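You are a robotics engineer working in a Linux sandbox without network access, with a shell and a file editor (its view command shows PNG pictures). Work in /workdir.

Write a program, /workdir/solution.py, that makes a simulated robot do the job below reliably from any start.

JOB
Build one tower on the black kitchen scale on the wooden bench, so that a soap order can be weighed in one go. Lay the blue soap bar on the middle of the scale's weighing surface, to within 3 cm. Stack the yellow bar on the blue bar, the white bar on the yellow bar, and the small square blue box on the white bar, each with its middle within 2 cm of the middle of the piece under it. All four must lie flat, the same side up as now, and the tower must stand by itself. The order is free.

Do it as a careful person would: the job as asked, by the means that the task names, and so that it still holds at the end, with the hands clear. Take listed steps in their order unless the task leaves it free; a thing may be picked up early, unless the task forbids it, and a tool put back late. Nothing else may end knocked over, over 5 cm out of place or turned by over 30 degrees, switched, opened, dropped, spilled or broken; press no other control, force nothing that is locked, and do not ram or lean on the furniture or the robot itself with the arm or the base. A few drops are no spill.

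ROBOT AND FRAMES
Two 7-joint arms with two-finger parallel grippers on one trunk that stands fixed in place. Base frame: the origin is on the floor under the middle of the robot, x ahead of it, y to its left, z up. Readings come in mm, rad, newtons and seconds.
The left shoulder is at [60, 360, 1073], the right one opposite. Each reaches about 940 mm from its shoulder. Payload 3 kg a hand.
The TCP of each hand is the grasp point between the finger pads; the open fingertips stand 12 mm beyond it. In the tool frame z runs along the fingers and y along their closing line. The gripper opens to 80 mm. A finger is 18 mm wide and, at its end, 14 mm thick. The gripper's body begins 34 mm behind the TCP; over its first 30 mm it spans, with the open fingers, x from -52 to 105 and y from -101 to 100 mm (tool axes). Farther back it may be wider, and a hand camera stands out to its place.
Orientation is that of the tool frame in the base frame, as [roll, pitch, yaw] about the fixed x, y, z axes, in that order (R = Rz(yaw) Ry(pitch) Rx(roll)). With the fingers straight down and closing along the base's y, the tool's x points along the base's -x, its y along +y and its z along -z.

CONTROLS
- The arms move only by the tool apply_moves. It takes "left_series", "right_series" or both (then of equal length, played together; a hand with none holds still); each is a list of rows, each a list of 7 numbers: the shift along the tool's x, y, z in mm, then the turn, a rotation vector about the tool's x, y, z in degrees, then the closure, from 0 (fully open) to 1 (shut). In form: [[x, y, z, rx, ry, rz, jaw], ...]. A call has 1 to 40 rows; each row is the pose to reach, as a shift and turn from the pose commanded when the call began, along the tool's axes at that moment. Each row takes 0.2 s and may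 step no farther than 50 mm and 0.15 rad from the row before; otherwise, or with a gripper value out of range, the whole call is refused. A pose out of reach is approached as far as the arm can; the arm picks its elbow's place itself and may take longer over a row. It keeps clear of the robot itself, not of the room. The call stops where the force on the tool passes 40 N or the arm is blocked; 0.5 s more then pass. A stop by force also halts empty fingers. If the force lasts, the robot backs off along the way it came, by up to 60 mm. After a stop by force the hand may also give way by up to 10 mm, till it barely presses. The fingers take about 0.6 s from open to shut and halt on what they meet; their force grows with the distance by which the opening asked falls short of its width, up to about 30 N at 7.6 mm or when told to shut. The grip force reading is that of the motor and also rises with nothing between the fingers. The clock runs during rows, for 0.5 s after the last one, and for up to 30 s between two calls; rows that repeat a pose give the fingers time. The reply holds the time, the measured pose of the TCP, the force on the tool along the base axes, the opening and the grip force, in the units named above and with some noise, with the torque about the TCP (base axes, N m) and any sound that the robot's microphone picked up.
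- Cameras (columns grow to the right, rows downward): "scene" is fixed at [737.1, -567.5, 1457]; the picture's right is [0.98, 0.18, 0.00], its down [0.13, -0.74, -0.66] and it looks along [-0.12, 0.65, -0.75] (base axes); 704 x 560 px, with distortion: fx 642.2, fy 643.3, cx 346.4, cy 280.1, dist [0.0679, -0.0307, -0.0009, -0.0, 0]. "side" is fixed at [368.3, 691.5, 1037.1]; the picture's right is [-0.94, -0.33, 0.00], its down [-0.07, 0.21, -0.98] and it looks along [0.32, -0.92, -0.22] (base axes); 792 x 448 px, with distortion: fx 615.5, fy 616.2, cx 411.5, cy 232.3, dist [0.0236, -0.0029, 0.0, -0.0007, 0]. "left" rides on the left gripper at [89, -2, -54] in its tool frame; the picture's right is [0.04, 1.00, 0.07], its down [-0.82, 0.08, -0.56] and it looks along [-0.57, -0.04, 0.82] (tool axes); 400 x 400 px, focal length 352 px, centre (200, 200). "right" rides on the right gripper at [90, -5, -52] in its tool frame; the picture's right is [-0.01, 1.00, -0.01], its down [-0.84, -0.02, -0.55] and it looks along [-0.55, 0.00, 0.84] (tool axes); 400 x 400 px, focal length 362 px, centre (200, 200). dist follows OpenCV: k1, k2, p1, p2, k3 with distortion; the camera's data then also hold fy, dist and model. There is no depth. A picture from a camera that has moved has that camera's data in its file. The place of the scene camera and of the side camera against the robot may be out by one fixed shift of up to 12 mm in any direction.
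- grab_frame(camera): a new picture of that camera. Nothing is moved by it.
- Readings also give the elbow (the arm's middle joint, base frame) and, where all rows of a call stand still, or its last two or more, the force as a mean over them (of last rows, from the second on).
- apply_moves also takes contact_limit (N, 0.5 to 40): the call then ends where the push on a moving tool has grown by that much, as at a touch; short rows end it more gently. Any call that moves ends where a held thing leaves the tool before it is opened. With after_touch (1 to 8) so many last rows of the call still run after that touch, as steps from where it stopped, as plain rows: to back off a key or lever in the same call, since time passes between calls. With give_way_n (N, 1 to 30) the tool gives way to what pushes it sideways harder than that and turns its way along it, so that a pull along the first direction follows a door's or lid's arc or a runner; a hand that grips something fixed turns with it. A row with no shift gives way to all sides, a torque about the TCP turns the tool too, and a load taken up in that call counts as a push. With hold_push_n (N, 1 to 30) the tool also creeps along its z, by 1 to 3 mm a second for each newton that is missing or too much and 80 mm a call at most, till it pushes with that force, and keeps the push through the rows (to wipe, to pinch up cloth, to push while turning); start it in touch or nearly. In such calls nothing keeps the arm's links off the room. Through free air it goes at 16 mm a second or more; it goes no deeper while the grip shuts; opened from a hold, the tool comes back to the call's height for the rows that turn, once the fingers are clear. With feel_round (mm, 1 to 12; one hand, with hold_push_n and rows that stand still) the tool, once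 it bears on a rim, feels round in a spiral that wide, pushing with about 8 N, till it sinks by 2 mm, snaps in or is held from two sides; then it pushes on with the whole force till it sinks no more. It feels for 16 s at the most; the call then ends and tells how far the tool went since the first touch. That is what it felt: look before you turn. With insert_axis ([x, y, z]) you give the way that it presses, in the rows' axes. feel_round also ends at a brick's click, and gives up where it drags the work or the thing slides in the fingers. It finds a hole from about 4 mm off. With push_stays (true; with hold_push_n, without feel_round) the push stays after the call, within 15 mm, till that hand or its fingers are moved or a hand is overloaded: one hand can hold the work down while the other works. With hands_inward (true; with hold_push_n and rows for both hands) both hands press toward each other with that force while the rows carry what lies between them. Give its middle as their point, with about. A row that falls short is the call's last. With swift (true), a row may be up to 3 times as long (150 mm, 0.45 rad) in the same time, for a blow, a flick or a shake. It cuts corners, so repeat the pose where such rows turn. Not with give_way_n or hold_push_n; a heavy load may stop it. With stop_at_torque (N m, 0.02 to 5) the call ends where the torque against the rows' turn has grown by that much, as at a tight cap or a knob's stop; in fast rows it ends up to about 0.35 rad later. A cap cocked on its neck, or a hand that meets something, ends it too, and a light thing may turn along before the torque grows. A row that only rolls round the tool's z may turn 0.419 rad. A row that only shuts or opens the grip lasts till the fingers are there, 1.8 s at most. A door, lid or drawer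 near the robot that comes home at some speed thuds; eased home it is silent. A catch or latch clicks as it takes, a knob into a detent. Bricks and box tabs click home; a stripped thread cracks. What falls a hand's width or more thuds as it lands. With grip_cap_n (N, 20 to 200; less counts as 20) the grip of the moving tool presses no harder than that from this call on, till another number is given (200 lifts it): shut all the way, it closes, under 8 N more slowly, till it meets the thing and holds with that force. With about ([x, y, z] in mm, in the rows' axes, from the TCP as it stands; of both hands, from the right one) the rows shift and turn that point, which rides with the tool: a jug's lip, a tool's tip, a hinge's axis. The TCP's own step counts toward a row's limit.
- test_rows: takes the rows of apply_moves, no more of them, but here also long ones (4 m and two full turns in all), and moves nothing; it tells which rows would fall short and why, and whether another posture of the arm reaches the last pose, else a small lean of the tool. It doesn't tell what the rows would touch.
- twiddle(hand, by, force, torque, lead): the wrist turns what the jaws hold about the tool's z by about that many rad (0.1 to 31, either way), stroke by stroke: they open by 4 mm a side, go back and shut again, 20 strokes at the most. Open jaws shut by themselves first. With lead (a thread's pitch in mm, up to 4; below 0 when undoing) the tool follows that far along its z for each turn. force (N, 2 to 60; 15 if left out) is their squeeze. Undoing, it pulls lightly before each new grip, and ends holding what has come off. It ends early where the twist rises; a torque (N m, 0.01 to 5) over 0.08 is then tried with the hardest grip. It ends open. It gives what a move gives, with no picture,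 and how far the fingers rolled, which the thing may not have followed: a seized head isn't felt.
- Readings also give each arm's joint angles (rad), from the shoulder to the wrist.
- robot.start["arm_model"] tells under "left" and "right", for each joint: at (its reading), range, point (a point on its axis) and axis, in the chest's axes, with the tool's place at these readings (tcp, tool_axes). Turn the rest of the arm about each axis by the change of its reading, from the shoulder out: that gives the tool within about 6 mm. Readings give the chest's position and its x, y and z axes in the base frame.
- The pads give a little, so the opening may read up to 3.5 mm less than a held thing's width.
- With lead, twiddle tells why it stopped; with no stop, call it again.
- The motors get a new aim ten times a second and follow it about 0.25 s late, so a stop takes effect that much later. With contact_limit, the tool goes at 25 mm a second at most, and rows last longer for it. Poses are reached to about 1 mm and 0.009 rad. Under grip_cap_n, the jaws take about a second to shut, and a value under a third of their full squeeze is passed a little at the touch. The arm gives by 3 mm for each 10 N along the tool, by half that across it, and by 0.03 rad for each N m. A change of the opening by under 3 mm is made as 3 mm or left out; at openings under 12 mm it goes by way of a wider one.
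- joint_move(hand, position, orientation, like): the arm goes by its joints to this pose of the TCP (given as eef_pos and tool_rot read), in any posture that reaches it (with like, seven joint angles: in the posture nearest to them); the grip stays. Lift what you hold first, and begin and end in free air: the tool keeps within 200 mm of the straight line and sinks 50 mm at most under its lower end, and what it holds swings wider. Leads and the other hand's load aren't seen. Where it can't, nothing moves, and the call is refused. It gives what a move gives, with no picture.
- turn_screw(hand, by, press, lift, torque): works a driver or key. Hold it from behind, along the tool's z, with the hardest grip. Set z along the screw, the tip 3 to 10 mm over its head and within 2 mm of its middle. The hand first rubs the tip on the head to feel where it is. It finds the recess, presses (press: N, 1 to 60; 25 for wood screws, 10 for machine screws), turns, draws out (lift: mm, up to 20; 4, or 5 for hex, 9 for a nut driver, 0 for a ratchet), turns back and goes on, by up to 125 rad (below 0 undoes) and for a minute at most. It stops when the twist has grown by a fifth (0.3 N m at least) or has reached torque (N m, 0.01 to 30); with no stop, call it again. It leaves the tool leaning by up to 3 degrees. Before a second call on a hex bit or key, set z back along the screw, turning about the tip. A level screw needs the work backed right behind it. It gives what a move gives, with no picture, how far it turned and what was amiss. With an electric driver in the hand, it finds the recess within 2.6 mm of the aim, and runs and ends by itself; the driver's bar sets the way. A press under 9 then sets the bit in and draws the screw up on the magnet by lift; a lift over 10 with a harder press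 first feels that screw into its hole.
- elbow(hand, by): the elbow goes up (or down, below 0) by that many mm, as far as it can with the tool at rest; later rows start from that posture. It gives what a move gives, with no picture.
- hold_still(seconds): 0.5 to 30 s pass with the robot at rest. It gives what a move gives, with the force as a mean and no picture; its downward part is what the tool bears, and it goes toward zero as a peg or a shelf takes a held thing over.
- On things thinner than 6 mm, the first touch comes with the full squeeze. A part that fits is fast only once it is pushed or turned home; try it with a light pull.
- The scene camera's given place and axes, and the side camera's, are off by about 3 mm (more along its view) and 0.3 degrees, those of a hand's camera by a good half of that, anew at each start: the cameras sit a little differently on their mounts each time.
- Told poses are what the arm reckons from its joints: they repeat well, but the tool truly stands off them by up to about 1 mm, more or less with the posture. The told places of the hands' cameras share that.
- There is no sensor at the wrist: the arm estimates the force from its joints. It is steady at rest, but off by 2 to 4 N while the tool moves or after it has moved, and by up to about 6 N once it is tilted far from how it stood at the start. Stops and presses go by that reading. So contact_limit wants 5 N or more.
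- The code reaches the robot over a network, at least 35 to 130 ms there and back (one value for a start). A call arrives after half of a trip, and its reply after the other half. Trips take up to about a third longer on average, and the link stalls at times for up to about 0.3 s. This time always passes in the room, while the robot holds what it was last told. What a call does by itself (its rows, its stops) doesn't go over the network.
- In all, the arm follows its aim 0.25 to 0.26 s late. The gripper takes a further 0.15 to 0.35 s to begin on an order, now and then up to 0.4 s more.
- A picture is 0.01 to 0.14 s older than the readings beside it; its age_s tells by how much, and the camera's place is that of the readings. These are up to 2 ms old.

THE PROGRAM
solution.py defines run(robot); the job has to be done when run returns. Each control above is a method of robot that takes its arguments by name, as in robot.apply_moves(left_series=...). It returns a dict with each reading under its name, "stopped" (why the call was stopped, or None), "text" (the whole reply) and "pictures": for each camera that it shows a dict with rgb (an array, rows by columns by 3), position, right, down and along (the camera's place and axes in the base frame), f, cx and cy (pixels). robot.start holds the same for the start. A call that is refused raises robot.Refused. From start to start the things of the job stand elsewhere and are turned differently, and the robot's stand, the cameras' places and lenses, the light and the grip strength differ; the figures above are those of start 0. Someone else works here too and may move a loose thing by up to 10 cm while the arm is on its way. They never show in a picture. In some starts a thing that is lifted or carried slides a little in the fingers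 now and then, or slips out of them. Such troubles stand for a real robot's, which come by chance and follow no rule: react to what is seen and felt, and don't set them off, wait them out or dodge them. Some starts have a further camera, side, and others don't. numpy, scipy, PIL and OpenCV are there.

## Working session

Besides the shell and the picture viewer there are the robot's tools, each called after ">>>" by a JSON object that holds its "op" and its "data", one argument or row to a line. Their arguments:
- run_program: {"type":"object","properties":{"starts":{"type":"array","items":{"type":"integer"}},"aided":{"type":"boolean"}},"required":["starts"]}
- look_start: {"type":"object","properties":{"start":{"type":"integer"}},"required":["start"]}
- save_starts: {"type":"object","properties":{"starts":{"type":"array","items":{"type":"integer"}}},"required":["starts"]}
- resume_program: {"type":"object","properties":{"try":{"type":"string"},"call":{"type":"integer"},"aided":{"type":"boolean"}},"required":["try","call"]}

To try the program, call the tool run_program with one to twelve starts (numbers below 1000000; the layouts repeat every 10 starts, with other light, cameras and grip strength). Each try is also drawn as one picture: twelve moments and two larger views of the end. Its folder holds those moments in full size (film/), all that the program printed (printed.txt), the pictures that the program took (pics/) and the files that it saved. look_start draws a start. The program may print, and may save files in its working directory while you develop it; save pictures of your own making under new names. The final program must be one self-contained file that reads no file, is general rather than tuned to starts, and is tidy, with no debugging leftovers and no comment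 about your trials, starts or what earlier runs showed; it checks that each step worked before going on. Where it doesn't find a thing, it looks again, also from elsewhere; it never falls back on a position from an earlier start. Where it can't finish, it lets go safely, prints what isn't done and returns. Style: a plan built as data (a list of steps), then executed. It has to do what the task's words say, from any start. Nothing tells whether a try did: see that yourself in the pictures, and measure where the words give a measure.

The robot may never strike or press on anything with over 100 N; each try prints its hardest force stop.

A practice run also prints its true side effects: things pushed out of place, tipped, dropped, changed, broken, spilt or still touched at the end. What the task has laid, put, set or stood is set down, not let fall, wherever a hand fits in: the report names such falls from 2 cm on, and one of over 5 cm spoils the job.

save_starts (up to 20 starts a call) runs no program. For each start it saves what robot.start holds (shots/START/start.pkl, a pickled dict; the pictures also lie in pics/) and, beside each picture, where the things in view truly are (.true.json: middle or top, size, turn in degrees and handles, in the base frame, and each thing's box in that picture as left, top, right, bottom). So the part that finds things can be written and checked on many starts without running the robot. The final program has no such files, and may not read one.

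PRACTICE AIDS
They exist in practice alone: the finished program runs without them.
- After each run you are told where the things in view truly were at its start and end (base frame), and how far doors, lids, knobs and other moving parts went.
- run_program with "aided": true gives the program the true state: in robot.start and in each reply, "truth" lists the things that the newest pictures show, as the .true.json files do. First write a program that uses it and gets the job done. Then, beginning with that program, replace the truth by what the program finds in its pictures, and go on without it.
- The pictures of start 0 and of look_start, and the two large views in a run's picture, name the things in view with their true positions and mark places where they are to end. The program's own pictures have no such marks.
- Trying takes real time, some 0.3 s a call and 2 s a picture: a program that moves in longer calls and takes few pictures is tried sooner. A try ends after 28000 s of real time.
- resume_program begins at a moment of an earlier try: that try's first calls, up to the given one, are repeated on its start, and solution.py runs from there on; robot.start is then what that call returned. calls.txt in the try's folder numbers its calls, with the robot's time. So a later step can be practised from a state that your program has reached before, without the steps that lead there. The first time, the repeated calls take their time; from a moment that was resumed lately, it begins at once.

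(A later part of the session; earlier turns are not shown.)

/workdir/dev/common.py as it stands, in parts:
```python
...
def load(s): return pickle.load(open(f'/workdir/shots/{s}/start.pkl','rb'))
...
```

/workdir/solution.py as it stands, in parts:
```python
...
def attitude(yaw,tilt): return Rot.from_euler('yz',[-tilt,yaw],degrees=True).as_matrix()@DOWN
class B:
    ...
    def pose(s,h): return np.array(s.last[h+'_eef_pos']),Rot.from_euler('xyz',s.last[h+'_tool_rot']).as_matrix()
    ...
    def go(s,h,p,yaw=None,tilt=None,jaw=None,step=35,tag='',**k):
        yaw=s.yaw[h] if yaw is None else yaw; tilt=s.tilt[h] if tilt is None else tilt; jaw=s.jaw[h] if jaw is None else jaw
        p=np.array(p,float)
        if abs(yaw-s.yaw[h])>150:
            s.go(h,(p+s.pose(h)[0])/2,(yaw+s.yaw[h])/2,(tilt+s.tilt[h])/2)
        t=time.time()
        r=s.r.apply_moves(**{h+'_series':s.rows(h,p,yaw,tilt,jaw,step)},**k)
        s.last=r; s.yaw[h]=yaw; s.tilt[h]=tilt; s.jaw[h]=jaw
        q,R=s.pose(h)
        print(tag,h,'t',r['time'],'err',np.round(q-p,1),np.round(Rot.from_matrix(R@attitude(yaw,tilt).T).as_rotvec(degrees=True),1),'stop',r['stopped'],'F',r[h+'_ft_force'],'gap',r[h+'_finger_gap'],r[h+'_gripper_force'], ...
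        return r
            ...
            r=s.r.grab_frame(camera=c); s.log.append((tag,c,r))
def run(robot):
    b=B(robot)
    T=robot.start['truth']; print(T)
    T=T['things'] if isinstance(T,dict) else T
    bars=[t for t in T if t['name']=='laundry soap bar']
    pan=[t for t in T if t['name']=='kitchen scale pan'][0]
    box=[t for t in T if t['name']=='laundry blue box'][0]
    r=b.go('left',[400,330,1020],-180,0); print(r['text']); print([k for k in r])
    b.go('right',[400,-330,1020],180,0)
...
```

View /workdir/dev/sheet.png

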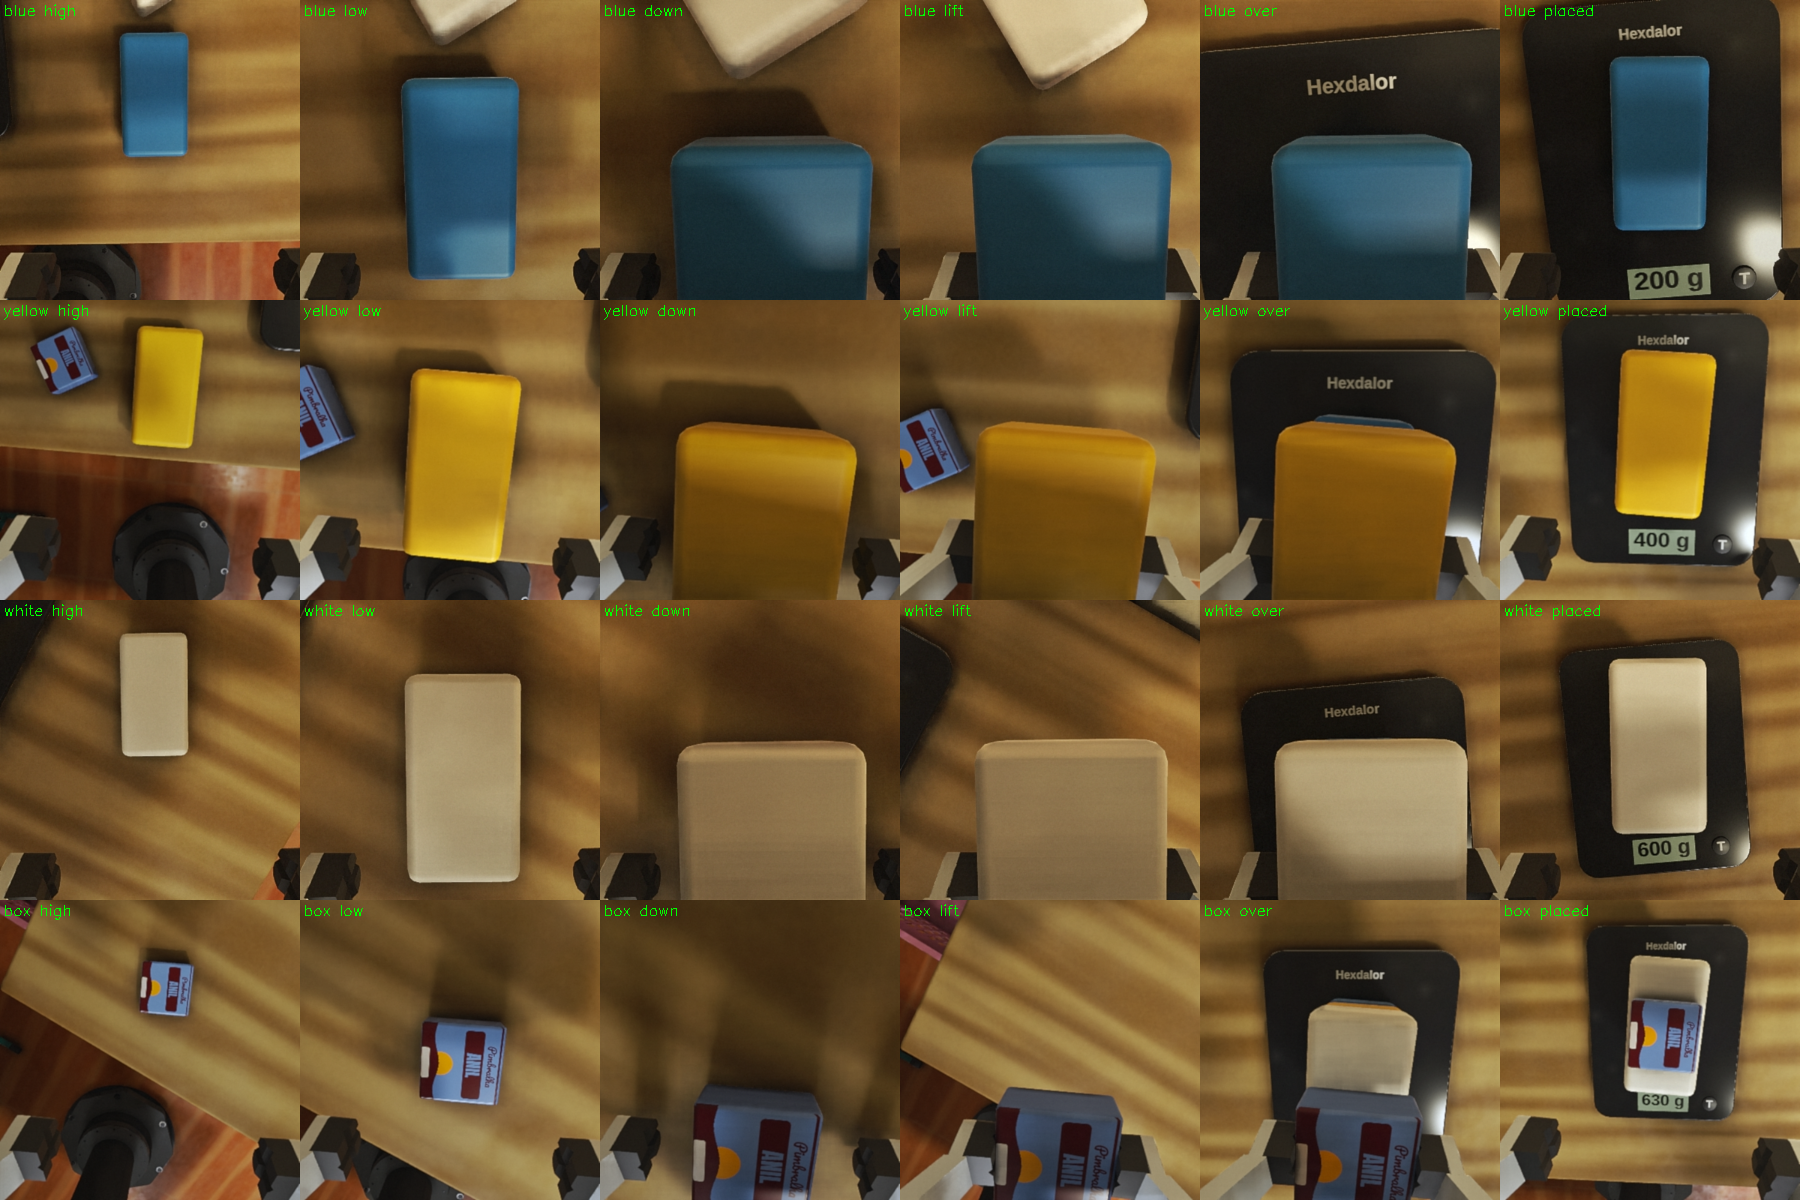

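View /workdir/runs/002_start0/film.png

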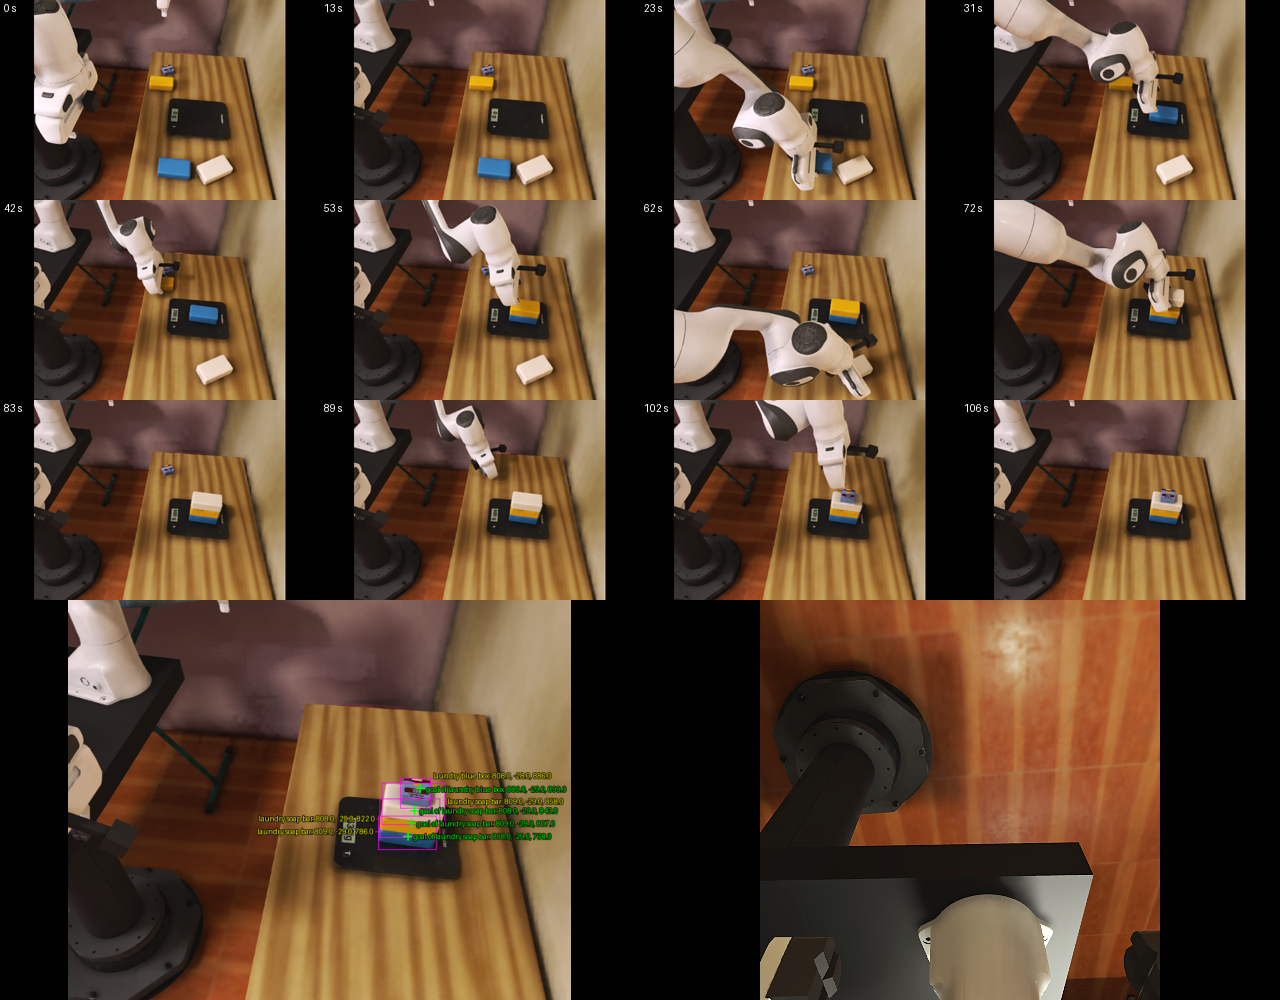

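```bash
cd /workdir; python3 - <<'E'
s=open('solution.py').read()
s=s[:s.index('def run(robot)')]
s=s.replace("""        print(tag,h,'t'""","""        if (r['stopped'] and tag!='set') or np.linalg.norm(q-p)>8: print(tag,h,'t'""")
s+='''
def things(r):
    T=r['truth']; return T['things'] if isinstance(T,dict) else T
def run(robot):
    b=B(robot); W={}
    def update(r,tag,held=None):
        T=things(r)
        bars=[t for t in T if t['name']=='laundry soap bar']; new={}
        if len(bars)==3: new=dict(zip(['blue','yellow','white'],bars))
        else:
            for t in bars:
                ref={n:(b.pose(held[1])[0] if held and held[0]==n else W[n]['centre']) for n in ['blue','yellow','white']}
                new[min(ref,key=lambda n:np.linalg.norm(np.subtract(ref[n],t['centre'])))]=t
        for t in T:
            if t['name']=='laundry blue box': new['box']=t
            if t['name']=='kitchen scale': new['scale']=t
            if t['name']=='kitchen scale pan': new['pan']=dict(t,centre=t['top'])
        for n,t in new.items():
            if held and held[0]==n:
                p,R=b.pose(held[1]); print('   held',tag,r['time'],np.round(R.T@(t['centre']-p),1),'tilt',t['tilt'],'gap',r[held[1]+'_finger_gap'])
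            elif n in W and np.linalg.norm(np.subtract(W[n]['centre'],t['centre']))>4 and not tag.endswith('placed'):
                print('MOVED',n,'at',tag,r['time'],W[n]['centre'],W[n]['yaw'],'->',t['centre'],t['yaw'],t.get('tilt'))
        W.update(new); return new
    def look(cams,tag,held=None):
        for c in cams:
            r=robot.grab_frame(camera=c); r['named']=update(r,tag,held); r['all']=dict(W); b.log.append((tag,c,r))
    update(robot.start,'start')
    try:
      b.go('left',[400,330,1020],-180,0); b.go('right',[400,-330,1020],180,0)
      look(['scene'],'park')
      for name,under,h,tilt in [('blue','pan','right',25),('yellow','blue','left',30),('white','yellow','right',30),('box','white','left',20)]:
       for attempt in range(3):
        if h=='left' and W['pan']['top'][1]<-110: h='right'
        sg=1 if h=='right' else -1
        per=90 if name=='box' else 180
        def aim():
            t=W[name]; yaw=180*sg+(t['yaw']+per/2)%per-per/2
            return np.array(t['centre'])+[0,0,4 if name!='box' else 8],yaw,attitude(yaw,-tilt)[:,2]
        g,yaw,z=aim()
        b.go(h,g-z*170,yaw,-tilt,jaw=0,tag='high'); look([h],name+' high')
        for i in range(3):
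            g,yaw,z=aim()
            b.go(h,g-z*60,yaw,tag='low'); look([h],name+' low')
            if np.linalg.norm(aim()[0]-g)<4: break
        r=b.go(h,g,step=5,contact_limit=8,tag='down'); look([h],name+' down')
        if r['stopped'] or np.linalg.norm(aim()[0]-g)>4:
            b.go(h,g-z*80); continue
        r=b.go(h,g,jaw=1,tag='grip'); print(name,'grip',r[h+'_finger_gap'],r[h+'_gripper_force'])
        off=g[2]-W[name]['foot_top_z'][0]
        def top(): return np.array([*W[under]['centre'][:2],W[under]['foot_top_z'][1] if under!='pan' else W['pan']['top'][2]])
        def lost(r):
            if r['stopped'] or r[h+'_finger_gap']<30:
                print('LOST',name,r['stopped'],r[h+'_eef_pos'],r[h+'_finger_gap'],r['text'].splitlines()[-2:])
                robot.hold_still(seconds=1); look([h],name+' lost')
                b.go(h,b.pose(h)[0]+[-20,0,80],jaw=0); b.go(h,[400,-330*sg,1020],180*sg,0,tag='park'); look(['scene'],name+' lost'); print(W[name]); return True
        if lost(b.go(h,[g[0],g[1],top()[2]+off+25],step=20,tag='lift')): continue
        look([h],name+' lift',(name,h))
        if lost(b.go(h,top()+[0,0,off+25],180*sg,step=25,tag='over')): continue
        look([h,'scene'],name+' over',(name,h))
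        d=np.array(W[name]['centre'])-b.pose(h)[0]
        if lost(b.go(h,top()+[-d[0],-d[1],off+20],tag='over2')): continue
        r=b.go(h,top()+[-d[0],-d[1],off-6],step=3,contact_limit=6,tag='set'); look([h],name+' set',(name,h))
        p=b.pose(h)[0]
        b.go(h,p,jaw=0,tag='open')
        z=attitude(180,-tilt)[:,2]
        b.go(h,p-z*90,tag='back'); look([h],name+' placed')
        b.go(h,[400,-330*sg,1020],180*sg,0,tag='park'); look(['scene'],name+' done')
        break
    finally:
      pickle.dump(b.log,open('log.pkl','wb'))
'''
open('solution.py','w').write(s)
E
```

```text
(no output)
```

>>> {"op": "run_program", "data": {
  "starts": [1,2,3,4,5,6,7,8,9,10,12,14],
  "aided": true
}}

```text
start 1: the program crashed; ended at 17 s after 9 calls; force stops 0; side effects: none; picture: runs/003_start1/film.png
truly, at the start (base frame, mm): laundry soap bar middle [636.0, -212.0, 776.0], turned 178.0 degrees; kitchen scale pan top [785.0, -50.0, 776.0], turned -92.0 degrees; laundry soap bar middle [678.0, 147.0, 776.0], turned 178.0 degrees; laundry soap bar middle [794.0, -240.0, 776.0], turned -152.0 degrees; laundry blue box middle [583.0, 231.0, 768.0], turned 125.0 degrees; kitchen scale tare button middle [679.0, -101.0, 777.0], slid to -0.0 (shut 0.0, open 2.0); kitchen scale middle [767.0, -49.0, 767.0], turned -92.0 degrees
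truly, at the end (base frame, mm): laundry soap bar middle [665.0, -265.0, 776.0], turned 176.0 degrees; kitchen scale pan top [785.0, -50.0, 776.0], turned -92.0 degrees; laundry soap bar middle [678.0, 147.0, 776.0], turned 178.0 degrees; laundry soap bar middle [794.0, -240.0, 776.0], turned -152.0 degrees; laundry blue box middle [583.0, 231.0, 768.0], turned 125.0 degrees; kitchen scale tare button middle [679.0, -101.0, 777.0], slid to -0.0 (shut 0.0, open 2.0); kitchen scale middle [767.0, -49.0, 767.0], turned -92.0 degrees
truly, parts that move: kitchen scale tare button slides from 0 (shut) to 2 (open) mm: -0 at the start, -0 to -0 on the way, -0 at the end
Traceback (most recent call last):
  File "solution.py", line 74, in run
    b.go(h,g-z*60,yaw,tag='low'); look([h],name+' low')
                                  ~~~~^^^^^^^^^^^^^^^^^
  File "solution.py", line 57, in look
    r=robot.grab_frame(camera=c); r['named']=update(r,tag,held); r['all']=dict(W); b.log.append((tag,c,r))
                                             ~~~~~~^^^^^^^^^^^^
  File "solution.py", line 53, in update
    print('MOVED',n,'at',tag,r['time'],W[n]['centre'],W[n]['yaw'],'->',t['centre'],t['yaw'],t.get('tilt'))
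                             ~^^^^^^^^
KeyError: 'time'

start 2: the program crashed; ended at 22 s after 14 calls; force stops 0; side effects: soap is still touched; picture: runs/003_start2/film.png
truly, at the start (base frame, mm): laundry soap bar middle [603.0, -227.0, 761.0], turned -178.0 degrees; kitchen scale pan top [774.0, -71.0, 761.0], turned -88.0 degrees; laundry soap bar middle [712.0, 121.0, 761.0], turned -178.0 degrees; laundry soap bar middle [871.0, -220.0, 761.0], turned -148.0 degrees; laundry blue box middle [606.0, 194.0, 753.0], turned -154.0 degrees; kitchen scale tare button middle [671.0, -129.0, 762.0], slid to -0.0 (shut 0.0, open 2.0); kitchen scale middle [756.0, -71.0, 752.0], turned -88.0 degrees
truly, at the end (base frame, mm): laundry soap bar middle [604.0, -227.0, 805.0], turned -177.0 degrees; kitchen scale pan top [774.0, -71.0, 761.0], turned -88.0 degrees; laundry soap bar middle [712.0, 121.0, 761.0], turned -178.0 degrees; laundry soap bar middle [871.0, -220.0, 761.0], turned -148.0 degrees; laundry blue box middle [606.0, 194.0, 753.0], turned -154.0 degrees; kitchen scale tare button middle [671.0, -129.0, 762.0], slid to -0.0 (shut 0.0, open 2.0); kitchen scale middle [756.0, -71.0, 752.0], turned -88.0 degrees
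truly, parts that move: kitchen scale tare button slides from 0 (shut) to 2 (open) mm: -0 at the start, -0 to -0 on the way, -0 at the end
blue grip 55.0 25.7
Traceback (most recent call last):
  File "solution.py", line 88, in run
    look([h],name+' lift',(name,h))
    ~~~~^^^^^^^^^^^^^^^^^^^^^^^^^^^
  File "solution.py", line 57, in look
    r=robot.grab_frame(camera=c); r['named']=update(r,tag,held); r['all']=dict(W); b.log.append((tag,c,r))
                                             ~~~~~~^^^^^^^^^^^^
  File "solution.py", line 51, in update
    p,R=b.pose(held[1]); print('   held',tag,r['time'],np.round(R.T@(t['centre']-p),1),'tilt',t['tilt'],'gap',r[held[1]+'_finger_gap'])
                                             ~^^^^^^^^
KeyError: 'time'

start 3: the program crashed; ended at 22 s after 14 calls; force stops 0; side effects: soap is still touched; picture: runs/003_start3/film.png
truly, at the start (base frame, mm): laundry soap bar middle [654.0, -164.0, 769.0], turned -176.0 degrees; kitchen scale pan top [810.0, 8.0, 769.0], turned -86.0 degrees; laundry soap bar middle [660.0, 177.0, 769.0], turned -176.0 degrees; laundry soap bar middle [864.0, -151.0, 769.0], turned -146.0 degrees; laundry blue box middle [582.0, 329.0, 761.0], turned 123.0 degrees; kitchen scale tare button middle [711.0, -55.0, 770.0], slid to -0.0 (shut 0.0, open 2.0); kitchen scale middle [792.0, 6.0, 760.0], turned -86.0 degrees
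truly, at the end (base frame, mm): laundry soap bar middle [654.0, -165.0, 811.0], turned -176.0 degrees; kitchen scale pan top [810.0, 8.0, 769.0], turned -86.0 degrees; laundry soap bar middle [660.0, 177.0, 769.0], turned -176.0 degrees; laundry soap bar middle [864.0, -151.0, 769.0], turned -146.0 degrees; laundry blue box middle [582.0, 329.0, 761.0], turned 123.0 degrees; kitchen scale tare button middle [711.0, -55.0, 770.0], slid to -0.0 (shut 0.0, open 2.0); kitchen scale middle [792.0, 6.0, 760.0], turned -86.0 degrees
truly, parts that move: kitchen scale tare button slides from 0 (shut) to 2 (open) mm: -0 at the start, -0 to -0 on the way, -0 at the end
blue grip 55.0 44.0
Traceback (most recent call last):
  File "solution.py", line 88, in run
    look([h],name+' lift',(name,h))
    ~~~~^^^^^^^^^^^^^^^^^^^^^^^^^^^
  File "solution.py", line 57, in look
    r=robot.grab_frame(camera=c); r['named']=update(r,tag,held); r['all']=dict(W); b.log.append((tag,c,r))
                                             ~~~~~~^^^^^^^^^^^^
  File "solution.py", line 51, in update
    p,R=b.pose(held[1]); print('   held',tag,r['time'],np.round(R.T@(t['centre']-p),1),'tilt',t['tilt'],'gap',r[held[1]+'_finger_gap'])
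                                             ~^^^^^^^^
KeyError: 'time'

start 4: the program crashed; ended at 23 s after 14 calls; force stops 0; side effects: soap is still touched; picture: runs/003_start4/film.png
truly, at the start (base frame, mm): laundry soap bar middle [709.0, -332.0, 770.0], turned 176.0 degrees; kitchen scale pan top [795.0, -139.0, 770.0], turned -94.0 degrees; laundry soap bar middle [659.0, 40.0, 770.0], turned 176.0 degrees; laundry soap bar middle [850.0, -297.0, 770.0], turned -154.0 degrees; laundry blue box middle [606.0, 123.0, 762.0], turned 174.0 degrees; kitchen scale tare button middle [687.0, -187.0, 771.0], slid to -0.0 (shut 0.0, open 2.0); kitchen scale middle [777.0, -138.0, 761.0], turned -94.0 degrees
truly, at the end (base frame, mm): laundry soap bar middle [709.0, -331.0, 812.0], turned 176.0 degrees; kitchen scale pan top [795.0, -139.0, 770.0], turned -94.0 degrees; laundry soap bar middle [659.0, 40.0, 770.0], turned 176.0 degrees; laundry soap bar middle [850.0, -297.0, 770.0], turned -154.0 degrees; laundry blue box middle [606.0, 123.0, 762.0], turned 174.0 degrees; kitchen scale tare button middle [687.0, -187.0, 771.0], slid to -0.0 (shut 0.0, open 2.0); kitchen scale middle [777.0, -138.0, 761.0], turned -94.0 degrees
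truly, parts that move: kitchen scale tare button slides from 0 (shut) to 2 (open) mm: -0 at the start, -0 to -0 on the way, -0 at the end
blue grip 55.0 25.0
Traceback (most recent call last):
  File "solution.py", line 88, in run
    look([h],name+' lift',(name,h))
    ~~~~^^^^^^^^^^^^^^^^^^^^^^^^^^^
  File "solution.py", line 57, in look
    r=robot.grab_frame(camera=c); r['named']=update(r,tag,held); r['all']=dict(W); b.log.append((tag,c,r))
                                             ~~~~~~^^^^^^^^^^^^
  File "solution.py", line 51, in update
    p,R=b.pose(held[1]); print('   held',tag,r['time'],np.round(R.T@(t['centre']-p),1),'tilt',t['tilt'],'gap',r[held[1]+'_finger_gap'])
                                             ~^^^^^^^^
KeyError: 'time'

start 5: the program crashed; ended at 23 s after 14 calls; force stops 0; side effects: soap is still touched; picture: runs/003_start5/film.png
truly, at the start (base frame, mm): laundry soap bar middle [683.0, -255.0, 768.0], turned -179.0 degrees; kitchen scale pan top [800.0, -46.0, 768.0], turned -89.0 degrees; laundry soap bar middle [685.0, 147.0, 768.0], turned -179.0 degrees; laundry soap bar middle [848.0, -238.0, 768.0], turned -149.0 degrees; laundry blue box middle [668.0, 236.0, 760.0], turned 78.0 degrees; kitchen scale tare button middle [697.0, -102.0, 769.0], slid to -0.0 (shut 0.0, open 2.0); kitchen scale middle [782.0, -46.0, 759.0], turned -89.0 degrees
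truly, at the end (base frame, mm): laundry soap bar middle [683.0, -255.0, 810.0], turned -179.0 degrees; kitchen scale pan top [800.0, -46.0, 768.0], turned -89.0 degrees; laundry soap bar middle [685.0, 147.0, 768.0], turned -179.0 degrees; laundry soap bar middle [848.0, -238.0, 768.0], turned -149.0 degrees; laundry blue box middle [668.0, 236.0, 760.0], turned 78.0 degrees; kitchen scale tare button middle [697.0, -102.0, 769.0], slid to -0.0 (shut 0.0, open 2.0); kitchen scale middle [782.0, -46.0, 759.0], turned -89.0 degrees
truly, parts that move: kitchen scale tare button slides from 0 (shut) to 2 (open) mm: -0 at the start, -0 to -0 on the way, -0 at the end
blue grip 55.2 44.9
Traceback (most recent call last):
  File "solution.py", line 88, in run
    look([h],name+' lift',(name,h))
    ~~~~^^^^^^^^^^^^^^^^^^^^^^^^^^^
  File "solution.py", line 57, in look
    r=robot.grab_frame(camera=c); r['named']=update(r,tag,held); r['all']=dict(W); b.log.append((tag,c,r))
                                             ~~~~~~^^^^^^^^^^^^
  File "solution.py", line 51, in update
    p,R=b.pose(held[1]); print('   held',tag,r['time'],np.round(R.T@(t['centre']-p),1),'tilt',t['tilt'],'gap',r[held[1]+'_finger_gap'])
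                                             ~^^^^^^^^
KeyError: 'time'

start 6: the program crashed; ended at 22 s after 14 calls; force stops 0; side effects: soap is still touched; picture: runs/003_start6/film.png
truly, at the start (base frame, mm): laundry soap bar middle [631.0, -278.0, 762.0], turned 177.0 degrees; kitchen scale pan top [761.0, -86.0, 762.0], turned -93.0 degrees; laundry soap bar middle [598.0, 84.0, 762.0], turned 177.0 degrees; laundry soap bar middle [811.0, -276.0, 762.0], turned -153.0 degrees; laundry blue box middle [581.0, 193.0, 754.0], turned -45.0 degrees; kitchen scale tare button middle [654.0, -135.0, 763.0], slid to -0.0 (shut 0.0, open 2.0); kitchen scale middle [743.0, -85.0, 753.0], turned -93.0 degrees
truly, at the end (base frame, mm): laundry soap bar middle [631.0, -278.0, 805.0], turned 177.0 degrees; kitchen scale pan top [761.0, -86.0, 762.0], turned -93.0 degrees; laundry soap bar middle [598.0, 84.0, 762.0], turned 177.0 degrees; laundry soap bar middle [811.0, -276.0, 762.0], turned -153.0 degrees; laundry blue box middle [581.0, 193.0, 754.0], turned -45.0 degrees; kitchen scale tare button middle [654.0, -135.0, 763.0], slid to -0.0 (shut 0.0, open 2.0); kitchen scale middle [743.0, -85.0, 753.0], turned -93.0 degrees
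truly, parts that move: kitchen scale tare button slides from 0 (shut) to 2 (open) mm: -0 at the start, -0 to -0 on the way, -0 at the end
blue grip 55.1 37.7
Traceback (most recent call last):
  File "solution.py", line 88, in run
    look([h],name+' lift',(name,h))
    ~~~~^^^^^^^^^^^^^^^^^^^^^^^^^^^
  File "solution.py", line 57, in look
    r=robot.grab_frame(camera=c); r['named']=update(r,tag,held); r['all']=dict(W); b.log.append((tag,c,r))
                                             ~~~~~~^^^^^^^^^^^^
  File "solution.py", line 51, in update
    p,R=b.pose(held[1]); print('   held',tag,r['time'],np.round(R.T@(t['centre']-p),1),'tilt',t['tilt'],'gap',r[held[1]+'_finger_gap'])
                                             ~^^^^^^^^
KeyError: 'time'

start 7: the program crashed; ended at 22 s after 14 calls; force stops 0; side effects: soap is still touched; picture: runs/003_start7/film.png
truly, at the start (base frame, mm): laundry soap bar middle [569.0, -178.0, 773.0], turned -179.0 degrees; kitchen scale pan top [760.0, -26.0, 773.0], turned -89.0 degrees; laundry soap bar middle [619.0, 151.0, 773.0], turned -179.0 degrees; laundry soap bar middle [825.0, -217.0, 773.0], turned -149.0 degrees; laundry blue box middle [647.0, 233.0, 765.0], turned 93.0 degrees; kitchen scale tare button middle [658.0, -83.0, 774.0], slid to -0.0 (shut 0.0, open 2.0); kitchen scale middle [742.0, -26.0, 764.0], turned -89.0 degrees
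truly, at the end (base frame, mm): laundry soap bar middle [568.0, -178.0, 816.0], turned -179.0 degrees; kitchen scale pan top [760.0, -26.0, 773.0], turned -89.0 degrees; laundry soap bar middle [619.0, 151.0, 773.0], turned -179.0 degrees; laundry soap bar middle [825.0, -217.0, 773.0], turned -149.0 degrees; laundry blue box middle [647.0, 233.0, 765.0], turned 93.0 degrees; kitchen scale tare button middle [658.0, -83.0, 774.0], slid to -0.0 (shut 0.0, open 2.0); kitchen scale middle [742.0, -26.0, 764.0], turned -89.0 degrees
truly, parts that move: kitchen scale tare button slides from 0 (shut) to 2 (open) mm: -0 at the start, -0 to -0 on the way, -0 at the end
blue grip 55.0 36.0
Traceback (most recent call last):
  File "solution.py", line 88, in run
    look([h],name+' lift',(name,h))
    ~~~~^^^^^^^^^^^^^^^^^^^^^^^^^^^
  File "solution.py", line 57, in look
    r=robot.grab_frame(camera=c); r['named']=update(r,tag,held); r['all']=dict(W); b.log.append((tag,c,r))
                                             ~~~~~~^^^^^^^^^^^^
  File "solution.py", line 51, in update
    p,R=b.pose(held[1]); print('   held',tag,r['time'],np.round(R.T@(t['centre']-p),1),'tilt',t['tilt'],'gap',r[held[1]+'_finger_gap'])
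                                             ~^^^^^^^^
KeyError: 'time'

start 8: the program crashed; ended at 24 s after 14 calls; force stops 0; side effects: soap is still touched; picture: runs/003_start8/film.png
truly, at the start (base frame, mm): laundry soap bar middle [768.0, -198.0, 759.0], turned -177.0 degrees; kitchen scale pan top [791.0, 20.0, 759.0], turned -87.0 degrees; laundry soap bar middle [644.0, 193.0, 759.0], turned -177.0 degrees; laundry soap bar middle [886.0, -151.0, 759.0], turned -147.0 degrees; laundry blue box middle [574.0, 290.0, 751.0], turned -91.0 degrees; kitchen scale tare button middle [690.0, -40.0, 760.0], slid to -0.0 (shut 0.0, open 2.0); kitchen scale middle [773.0, 20.0, 750.0], turned -87.0 degrees
truly, at the end (base frame, mm): laundry soap bar middle [769.0, -198.0, 803.0], turned -177.0 degrees; kitchen scale pan top [791.0, 20.0, 759.0], turned -87.0 degrees; laundry soap bar middle [644.0, 193.0, 759.0], turned -177.0 degrees; laundry soap bar middle [886.0, -151.0, 759.0], turned -147.0 degrees; laundry blue box middle [574.0, 290.0, 751.0], turned -91.0 degrees; kitchen scale tare button middle [690.0, -40.0, 760.0], slid to -0.0 (shut 0.0, open 2.0); kitchen scale middle [773.0, 20.0, 750.0], turned -87.0 degrees
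truly, parts that move: kitchen scale tare button slides from 0 (shut) to 2 (open) mm: -0 at the start, -0 to -0 on the way, -0 at the end
blue grip 55.0 25.8
Traceback (most recent call last):
  File "solution.py", line 88, in run
    look([h],name+' lift',(name,h))
    ~~~~^^^^^^^^^^^^^^^^^^^^^^^^^^^
  File "solution.py", line 57, in look
    r=robot.grab_frame(camera=c); r['named']=update(r,tag,held); r['all']=dict(W); b.log.append((tag,c,r))
                                             ~~~~~~^^^^^^^^^^^^
  File "solution.py", line 51, in update
    p,R=b.pose(held[1]); print('   held',tag,r['time'],np.round(R.T@(t['centre']-p),1),'tilt',t['tilt'],'gap',r[held[1]+'_finger_gap'])
                                             ~^^^^^^^^
KeyError: 'time'

start 9: the program crashed; ended at 16 s after 9 calls; force stops 0; side effects: none; picture: runs/003_start9/film.png
truly, at the start (base frame, mm): laundry soap bar middle [572.0, -152.0, 773.0], turned -179.0 degrees; kitchen scale pan top [761.0, -22.0, 773.0], turned -89.0 degrees; laundry soap bar middle [640.0, 156.0, 773.0], turned -179.0 degrees; laundry soap bar middle [828.0, -178.0, 773.0], turned -149.0 degrees; laundry blue box middle [561.0, 278.0, 765.0], turned 144.0 degrees; kitchen scale tare button middle [658.0, -79.0, 774.0], slid to -0.0 (shut 0.0, open 2.0); kitchen scale middle [743.0, -22.0, 764.0], turned -89.0 degrees
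truly, at the end (base frame, mm): laundry soap bar middle [589.0, -210.0, 773.0], turned -178.0 degrees; kitchen scale pan top [761.0, -22.0, 773.0], turned -89.0 degrees; laundry soap bar middle [640.0, 156.0, 773.0], turned -179.0 degrees; laundry soap bar middle [828.0, -178.0, 773.0], turned -149.0 degrees; laundry blue box middle [561.0, 278.0, 765.0], turned 144.0 degrees; kitchen scale tare button middle [658.0, -79.0, 774.0], slid to -0.0 (shut 0.0, open 2.0); kitchen scale middle [743.0, -22.0, 764.0], turned -89.0 degrees
truly, parts that move: kitchen scale tare button slides from 0 (shut) to 2 (open) mm: -0 at the start, -0 to -0 on the way, -0 at the end
Traceback (most recent call last):
  File "solution.py", line 74, in run
    b.go(h,g-z*60,yaw,tag='low'); look([h],name+' low')
                                  ~~~~^^^^^^^^^^^^^^^^^
  File "solution.py", line 57, in look
    r=robot.grab_frame(camera=c); r['named']=update(r,tag,held); r['all']=dict(W); b.log.append((tag,c,r))
                                             ~~~~~~^^^^^^^^^^^^
  File "solution.py", line 53, in update
    print('MOVED',n,'at',tag,r['time'],W[n]['centre'],W[n]['yaw'],'->',t['centre'],t['yaw'],t.get('tilt'))
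                             ~^^^^^^^^
KeyError: 'time'

start 10: the program crashed; ended at 23 s after 14 calls; force stops 0; side effects: soap is still touched; picture: runs/003_start10/film.png
truly, at the start (base frame, mm): laundry soap bar middle [729.0, -247.0, 768.0], turned -176.0 degrees; kitchen scale pan top [808.0, -29.0, 768.0], turned -86.0 degrees; laundry soap bar middle [629.0, 121.0, 768.0], turned -176.0 degrees; laundry soap bar middle [853.0, -227.0, 768.0], turned -146.0 degrees; laundry blue box middle [641.0, 218.0, 760.0], turned -149.0 degrees; kitchen scale tare button middle [708.0, -91.0, 769.0], slid to -0.0 (shut 0.0, open 2.0)
truly, at the end (base frame, mm): laundry soap bar middle [730.0, -247.0, 811.0], turned -176.0 degrees; kitchen scale pan top [808.0, -29.0, 768.0], turned -86.0 degrees; laundry soap bar middle [629.0, 121.0, 768.0], turned -176.0 degrees; laundry soap bar middle [853.0, -227.0, 768.0], turned -146.0 degrees; laundry blue box middle [641.0, 218.0, 760.0], turned -149.0 degrees; kitchen scale tare button middle [708.0, -91.0, 769.0], slid to -0.0 (shut 0.0, open 2.0); kitchen scale middle [790.0, -30.0, 759.0], turned -86.0 degrees
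truly, parts that move: kitchen scale tare button slides from 0 (shut) to 2 (open) mm: -0 at the start, -0 to -0 on the way, -0 at the end
blue grip 55.1 34.6
Traceback (most recent call last):
  File "solution.py", line 88, in run
    look([h],name+' lift',(name,h))
    ~~~~^^^^^^^^^^^^^^^^^^^^^^^^^^^
  File "solution.py", line 57, in look
    r=robot.grab_frame(camera=c); r['named']=update(r,tag,held); r['all']=dict(W); b.log.append((tag,c,r))
                                             ~~~~~~^^^^^^^^^^^^
  File "solution.py", line 51, in update
    p,R=b.pose(held[1]); print('   held',tag,r['time'],np.round(R.T@(t['centre']-p),1),'tilt',t['tilt'],'gap',r[held[1]+'_finger_gap'])
                                             ~^^^^^^^^
KeyError: 'time'

start 12: the program crashed; ended at 22 s after 14 calls; force stops 0; side effects: soap is still touched; picture: runs/003_start12/film.png
truly, at the start (base frame, mm): laundry soap bar middle [603.0, -227.0, 761.0], turned -178.0 degrees; kitchen scale pan top [774.0, -71.0, 761.0], turned -88.0 degrees; laundry soap bar middle [711.0, 121.0, 761.0], turned -178.0 degrees; laundry soap bar middle [871.0, -220.0, 761.0], turned -148.0 degrees; laundry blue box middle [606.0, 194.0, 753.0], turned -154.0 degrees; kitchen scale tare button middle [671.0, -128.0, 762.0], slid to -0.0 (shut 0.0, open 2.0); kitchen scale middle [756.0, -71.0, 752.0], turned -88.0 degrees
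truly, at the end (base frame, mm): laundry soap bar middle [603.0, -228.0, 805.0], turned -178.0 degrees; kitchen scale pan top [774.0, -71.0, 761.0], turned -88.0 degrees; laundry soap bar middle [711.0, 121.0, 761.0], turned -178.0 degrees; laundry soap bar middle [871.0, -220.0, 761.0], turned -148.0 degrees; laundry blue box middle [606.0, 194.0, 753.0], turned -154.0 degrees; kitchen scale tare button middle [671.0, -128.0, 762.0], slid to -0.0 (shut 0.0, open 2.0); kitchen scale middle [756.0, -71.0, 752.0], turned -88.0 degrees
truly, parts that move: kitchen scale tare button slides from 0 (shut) to 2 (open) mm: -0 at the start, -0 to -0 on the way, -0 at the end
blue grip 55.0 33.8
Traceback (most recent call last):
  File "solution.py", line 88, in run
    look([h],name+' lift',(name,h))
    ~~~~^^^^^^^^^^^^^^^^^^^^^^^^^^^
  File "solution.py", line 57, in look
    r=robot.grab_frame(camera=c); r['named']=update(r,tag,held); r['all']=dict(W); b.log.append((tag,c,r))
                                             ~~~~~~^^^^^^^^^^^^
  File "solution.py", line 51, in update
    p,R=b.pose(held[1]); print('   held',tag,r['time'],np.round(R.T@(t['centre']-p),1),'tilt',t['tilt'],'gap',r[held[1]+'_finger_gap'])
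                                             ~^^^^^^^^
KeyError: 'time'

start 14: the program crashed; ended at 22 s after 14 calls; force stops 0; side effects: soap is still touched; picture: runs/003_start14/film.png
truly, at the start (base frame, mm): laundry soap bar middle [709.0, -332.0, 770.0], turned 176.0 degrees; kitchen scale pan top [795.0, -139.0, 770.0], turned -94.0 degrees; laundry soap bar middle [659.0, 40.0, 770.0], turned 176.0 degrees; laundry soap bar middle [850.0, -297.0, 770.0], turned -154.0 degrees; laundry blue box middle [606.0, 123.0, 762.0], turned 174.0 degrees; kitchen scale tare button middle [687.0, -187.0, 771.0], slid to -0.0 (shut 0.0, open 2.0); kitchen scale middle [777.0, -138.0, 761.0], turned -94.0 degrees
truly, at the end (base frame, mm): laundry soap bar middle [710.0, -332.0, 814.0], turned 176.0 degrees; kitchen scale pan top [795.0, -139.0, 770.0], turned -94.0 degrees; laundry soap bar middle [659.0, 40.0, 770.0], turned 176.0 degrees; laundry soap bar middle [850.0, -297.0, 770.0], turned -154.0 degrees; laundry blue box middle [606.0, 123.0, 762.0], turned 174.0 degrees; kitchen scale tare button middle [687.0, -187.0, 771.0], slid to -0.0 (shut 0.0, open 2.0); kitchen scale middle [777.0, -138.0, 761.0], turned -94.0 degrees
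truly, parts that move: kitchen scale tare button slides from 0 (shut) to 2 (open) mm: -0 at the start, -0 to -0 on the way, -0 at the end
blue grip 55.0 33.7
Traceback (most recent call last):
  File "solution.py", line 88, in run
    look([h],name+' lift',(name,h))
    ~~~~^^^^^^^^^^^^^^^^^^^^^^^^^^^
  File "solution.py", line 57, in look
    r=robot.grab_frame(camera=c); r['named']=update(r,tag,held); r['all']=dict(W); b.log.append((tag,c,r))
                                             ~~~~~~^^^^^^^^^^^^
  File "solution.py", line 51, in update
    p,R=b.pose(held[1]); print('   held',tag,r['time'],np.round(R.T@(t['centre']-p),1),'tilt',t['tilt'],'gap',r[held[1]+'_finger_gap'])
                                             ~^^^^^^^^
KeyError: 'time'
```

```bash
cd /workdir; sed -i "s/tag,r\['time'\],np.round(R.T/tag,b.last['time'],np.round(R.T/; s/'gap',r\[held\[1\]+'_finger_gap'\]/'gap',b.last[held[1]+'_finger_gap']/; s/'at',tag,r\['time'\]/'at',tag,b.last['time']/; s/r\['all'\]=dict(W);/r['all']=dict(W); r['state']={k:v for k,v in b.last.items() if k!='pictures'};/" solution.py
python3 - <<'E'
s=open('/workdir/solution.py').read()
s=s.replace("def run(robot):\n","def run(robot):\n    import contextlib\n    with open('out.txt','w') as f, contextlib.redirect_stdout(f): run2(robot)\ndef run2(robot):\n")
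open('/workdir/solution.py','w').write(s)
import pickle
L=pickle.load(open('/workdir/runs/002_start0/log.pkl','rb')); print(list(L[1][2]), L[1][2]['text'])
E
```

```text
['stopped', 'text', 'taken', 'truth', 'pictures'] taken
```

>>> {"op": "run_program", "data": {
  "starts": [1],
  "aided": true
}}

```text
start 1: the program ran to its end; ended at 125 s after 100 calls; force stops 0; side effects: none; picture: runs/004_start1/film.png
truly, at the start (base frame, mm): laundry soap bar middle [636.0, -212.0, 776.0], turned 178.0 degrees; kitchen scale pan top [785.0, -50.0, 776.0], turned -92.0 degrees; laundry soap bar middle [678.0, 147.0, 776.0], turned 178.0 degrees; laundry soap bar middle [794.0, -240.0, 776.0], turned -152.0 degrees; laundry blue box middle [583.0, 231.0, 768.0], turned 125.0 degrees; kitchen scale tare button middle [679.0, -101.0, 777.0], slid to -0.0 (shut 0.0, open 2.0); kitchen scale middle [767.0, -49.0, 767.0], turned -92.0 degrees
truly, at the end (base frame, mm): laundry soap bar middle [786.0, -50.0, 794.0], turned 179.0 degrees; kitchen scale pan top [785.0, -50.0, 776.0], turned -92.0 degrees; laundry soap bar middle [787.0, -50.0, 830.0], turned 179.0 degrees; laundry soap bar middle [785.0, -51.0, 866.0], turned -180.0 degrees; laundry blue box middle [785.0, -50.0, 894.0], turned 90.0 degrees; kitchen scale tare button middle [679.0, -101.0, 777.0], slid to -0.0 (shut 0.0, open 2.0)
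truly, parts that move: kitchen scale tare button slides from 0 (shut) to 2 (open) mm: -0 at the start, -0 to -0 on the way, -0 at the end
```

```bash
cd /workdir; cat runs/*4_start1/out.txt | cut -c1-250
```

```text
blue grip 55.1 42.0
   held blue lift 23.7 [-1.3  0.3  1.9] tilt 0 gap 55.1
   held blue over 26.2 [-1.  -0.4  3.1] tilt 0 gap 55.1
   held blue over 26.2 [-1.9 -0.4  2.6] tilt 0 gap 55.1
   held blue set 29.8 [-1.  -0.5  2.9] tilt 0 gap 55.1
MOVED yellow at yellow low 40.0 [678.0, 147.0, 776.0] 178.0 -> [674.0, 215.0, 776.0] -179.0 0
yellow grip 55.1 42.0
lift left t 47.2 err [ -0.3  -0.2 -11.5] [ 0.1 -0.  -0. ] stop stopped in row 4 (left hand): the held thing left the tool; the commanded pose is now the measured one F [1.0, 1.3, 2.0] gap 43.9 0.0 q [0.218, 0.524, -0.099, 2.089, -1.178, 0.033, -1.812
LOST yellow stopped in row 4 (left hand): the held thing left the tool; the commanded pose is now the measured one [673.7, 214.8, 847.5] 43.9 ['chest axes: [[1.0, 0.0, -0.0001], [0.0, 1.0, 0.0001], [0.0001, -0.0001, 1.0]]', 'stopped in row 4 (left ha
{'name': 'laundry soap bar', 'centre': [675.0, 216.0, 776.0], 'size': [100.0, 55.0, 36.0], 'yaw': -178.0, 'tilt': 0, 'foot_top_z': [758.0, 794.0]}
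yellow grip 55.1 41.7
   held yellow lift 62.9 [-1.5  0.8  3.4] tilt 0 gap 55.1
   held yellow over 66.1 [-1.3 -0.   3.5] tilt 1 gap 55.1
   held yellow over 66.1 [-1.3 -0.   3.5] tilt 1 gap 55.1
   held yellow set 69.6 [-2.2  0.5  3.7] tilt 0 gap 55.1
white grip 55.1 42.1
   held white lift 88.3 [-1.9  0.2  3.2] tilt 1 gap 55.1
   held white over 90.8 [-2.4  0.1  3.6] tilt 0 gap 55.1
   held white over 90.8 [-2.4  0.1  3.6] tilt 0 gap 55.1
   held white set 94.4 [-2.3 -0.4  3.3] tilt 0 gap 55.1
box grip 42.8 39.8
   held box lift 111.3 [-1.1 -0.2  7.6] tilt 0 gap 42.8
   held box over 114.8 [-1.7 -0.7  8.5] tilt 1 gap 42.8
   held box over 114.8 [-1.4  0.3  7.6] tilt 1 gap 42.8
   held box set 118.3 [-1.9  0.3  8.1] tilt 0 gap 42.8
```

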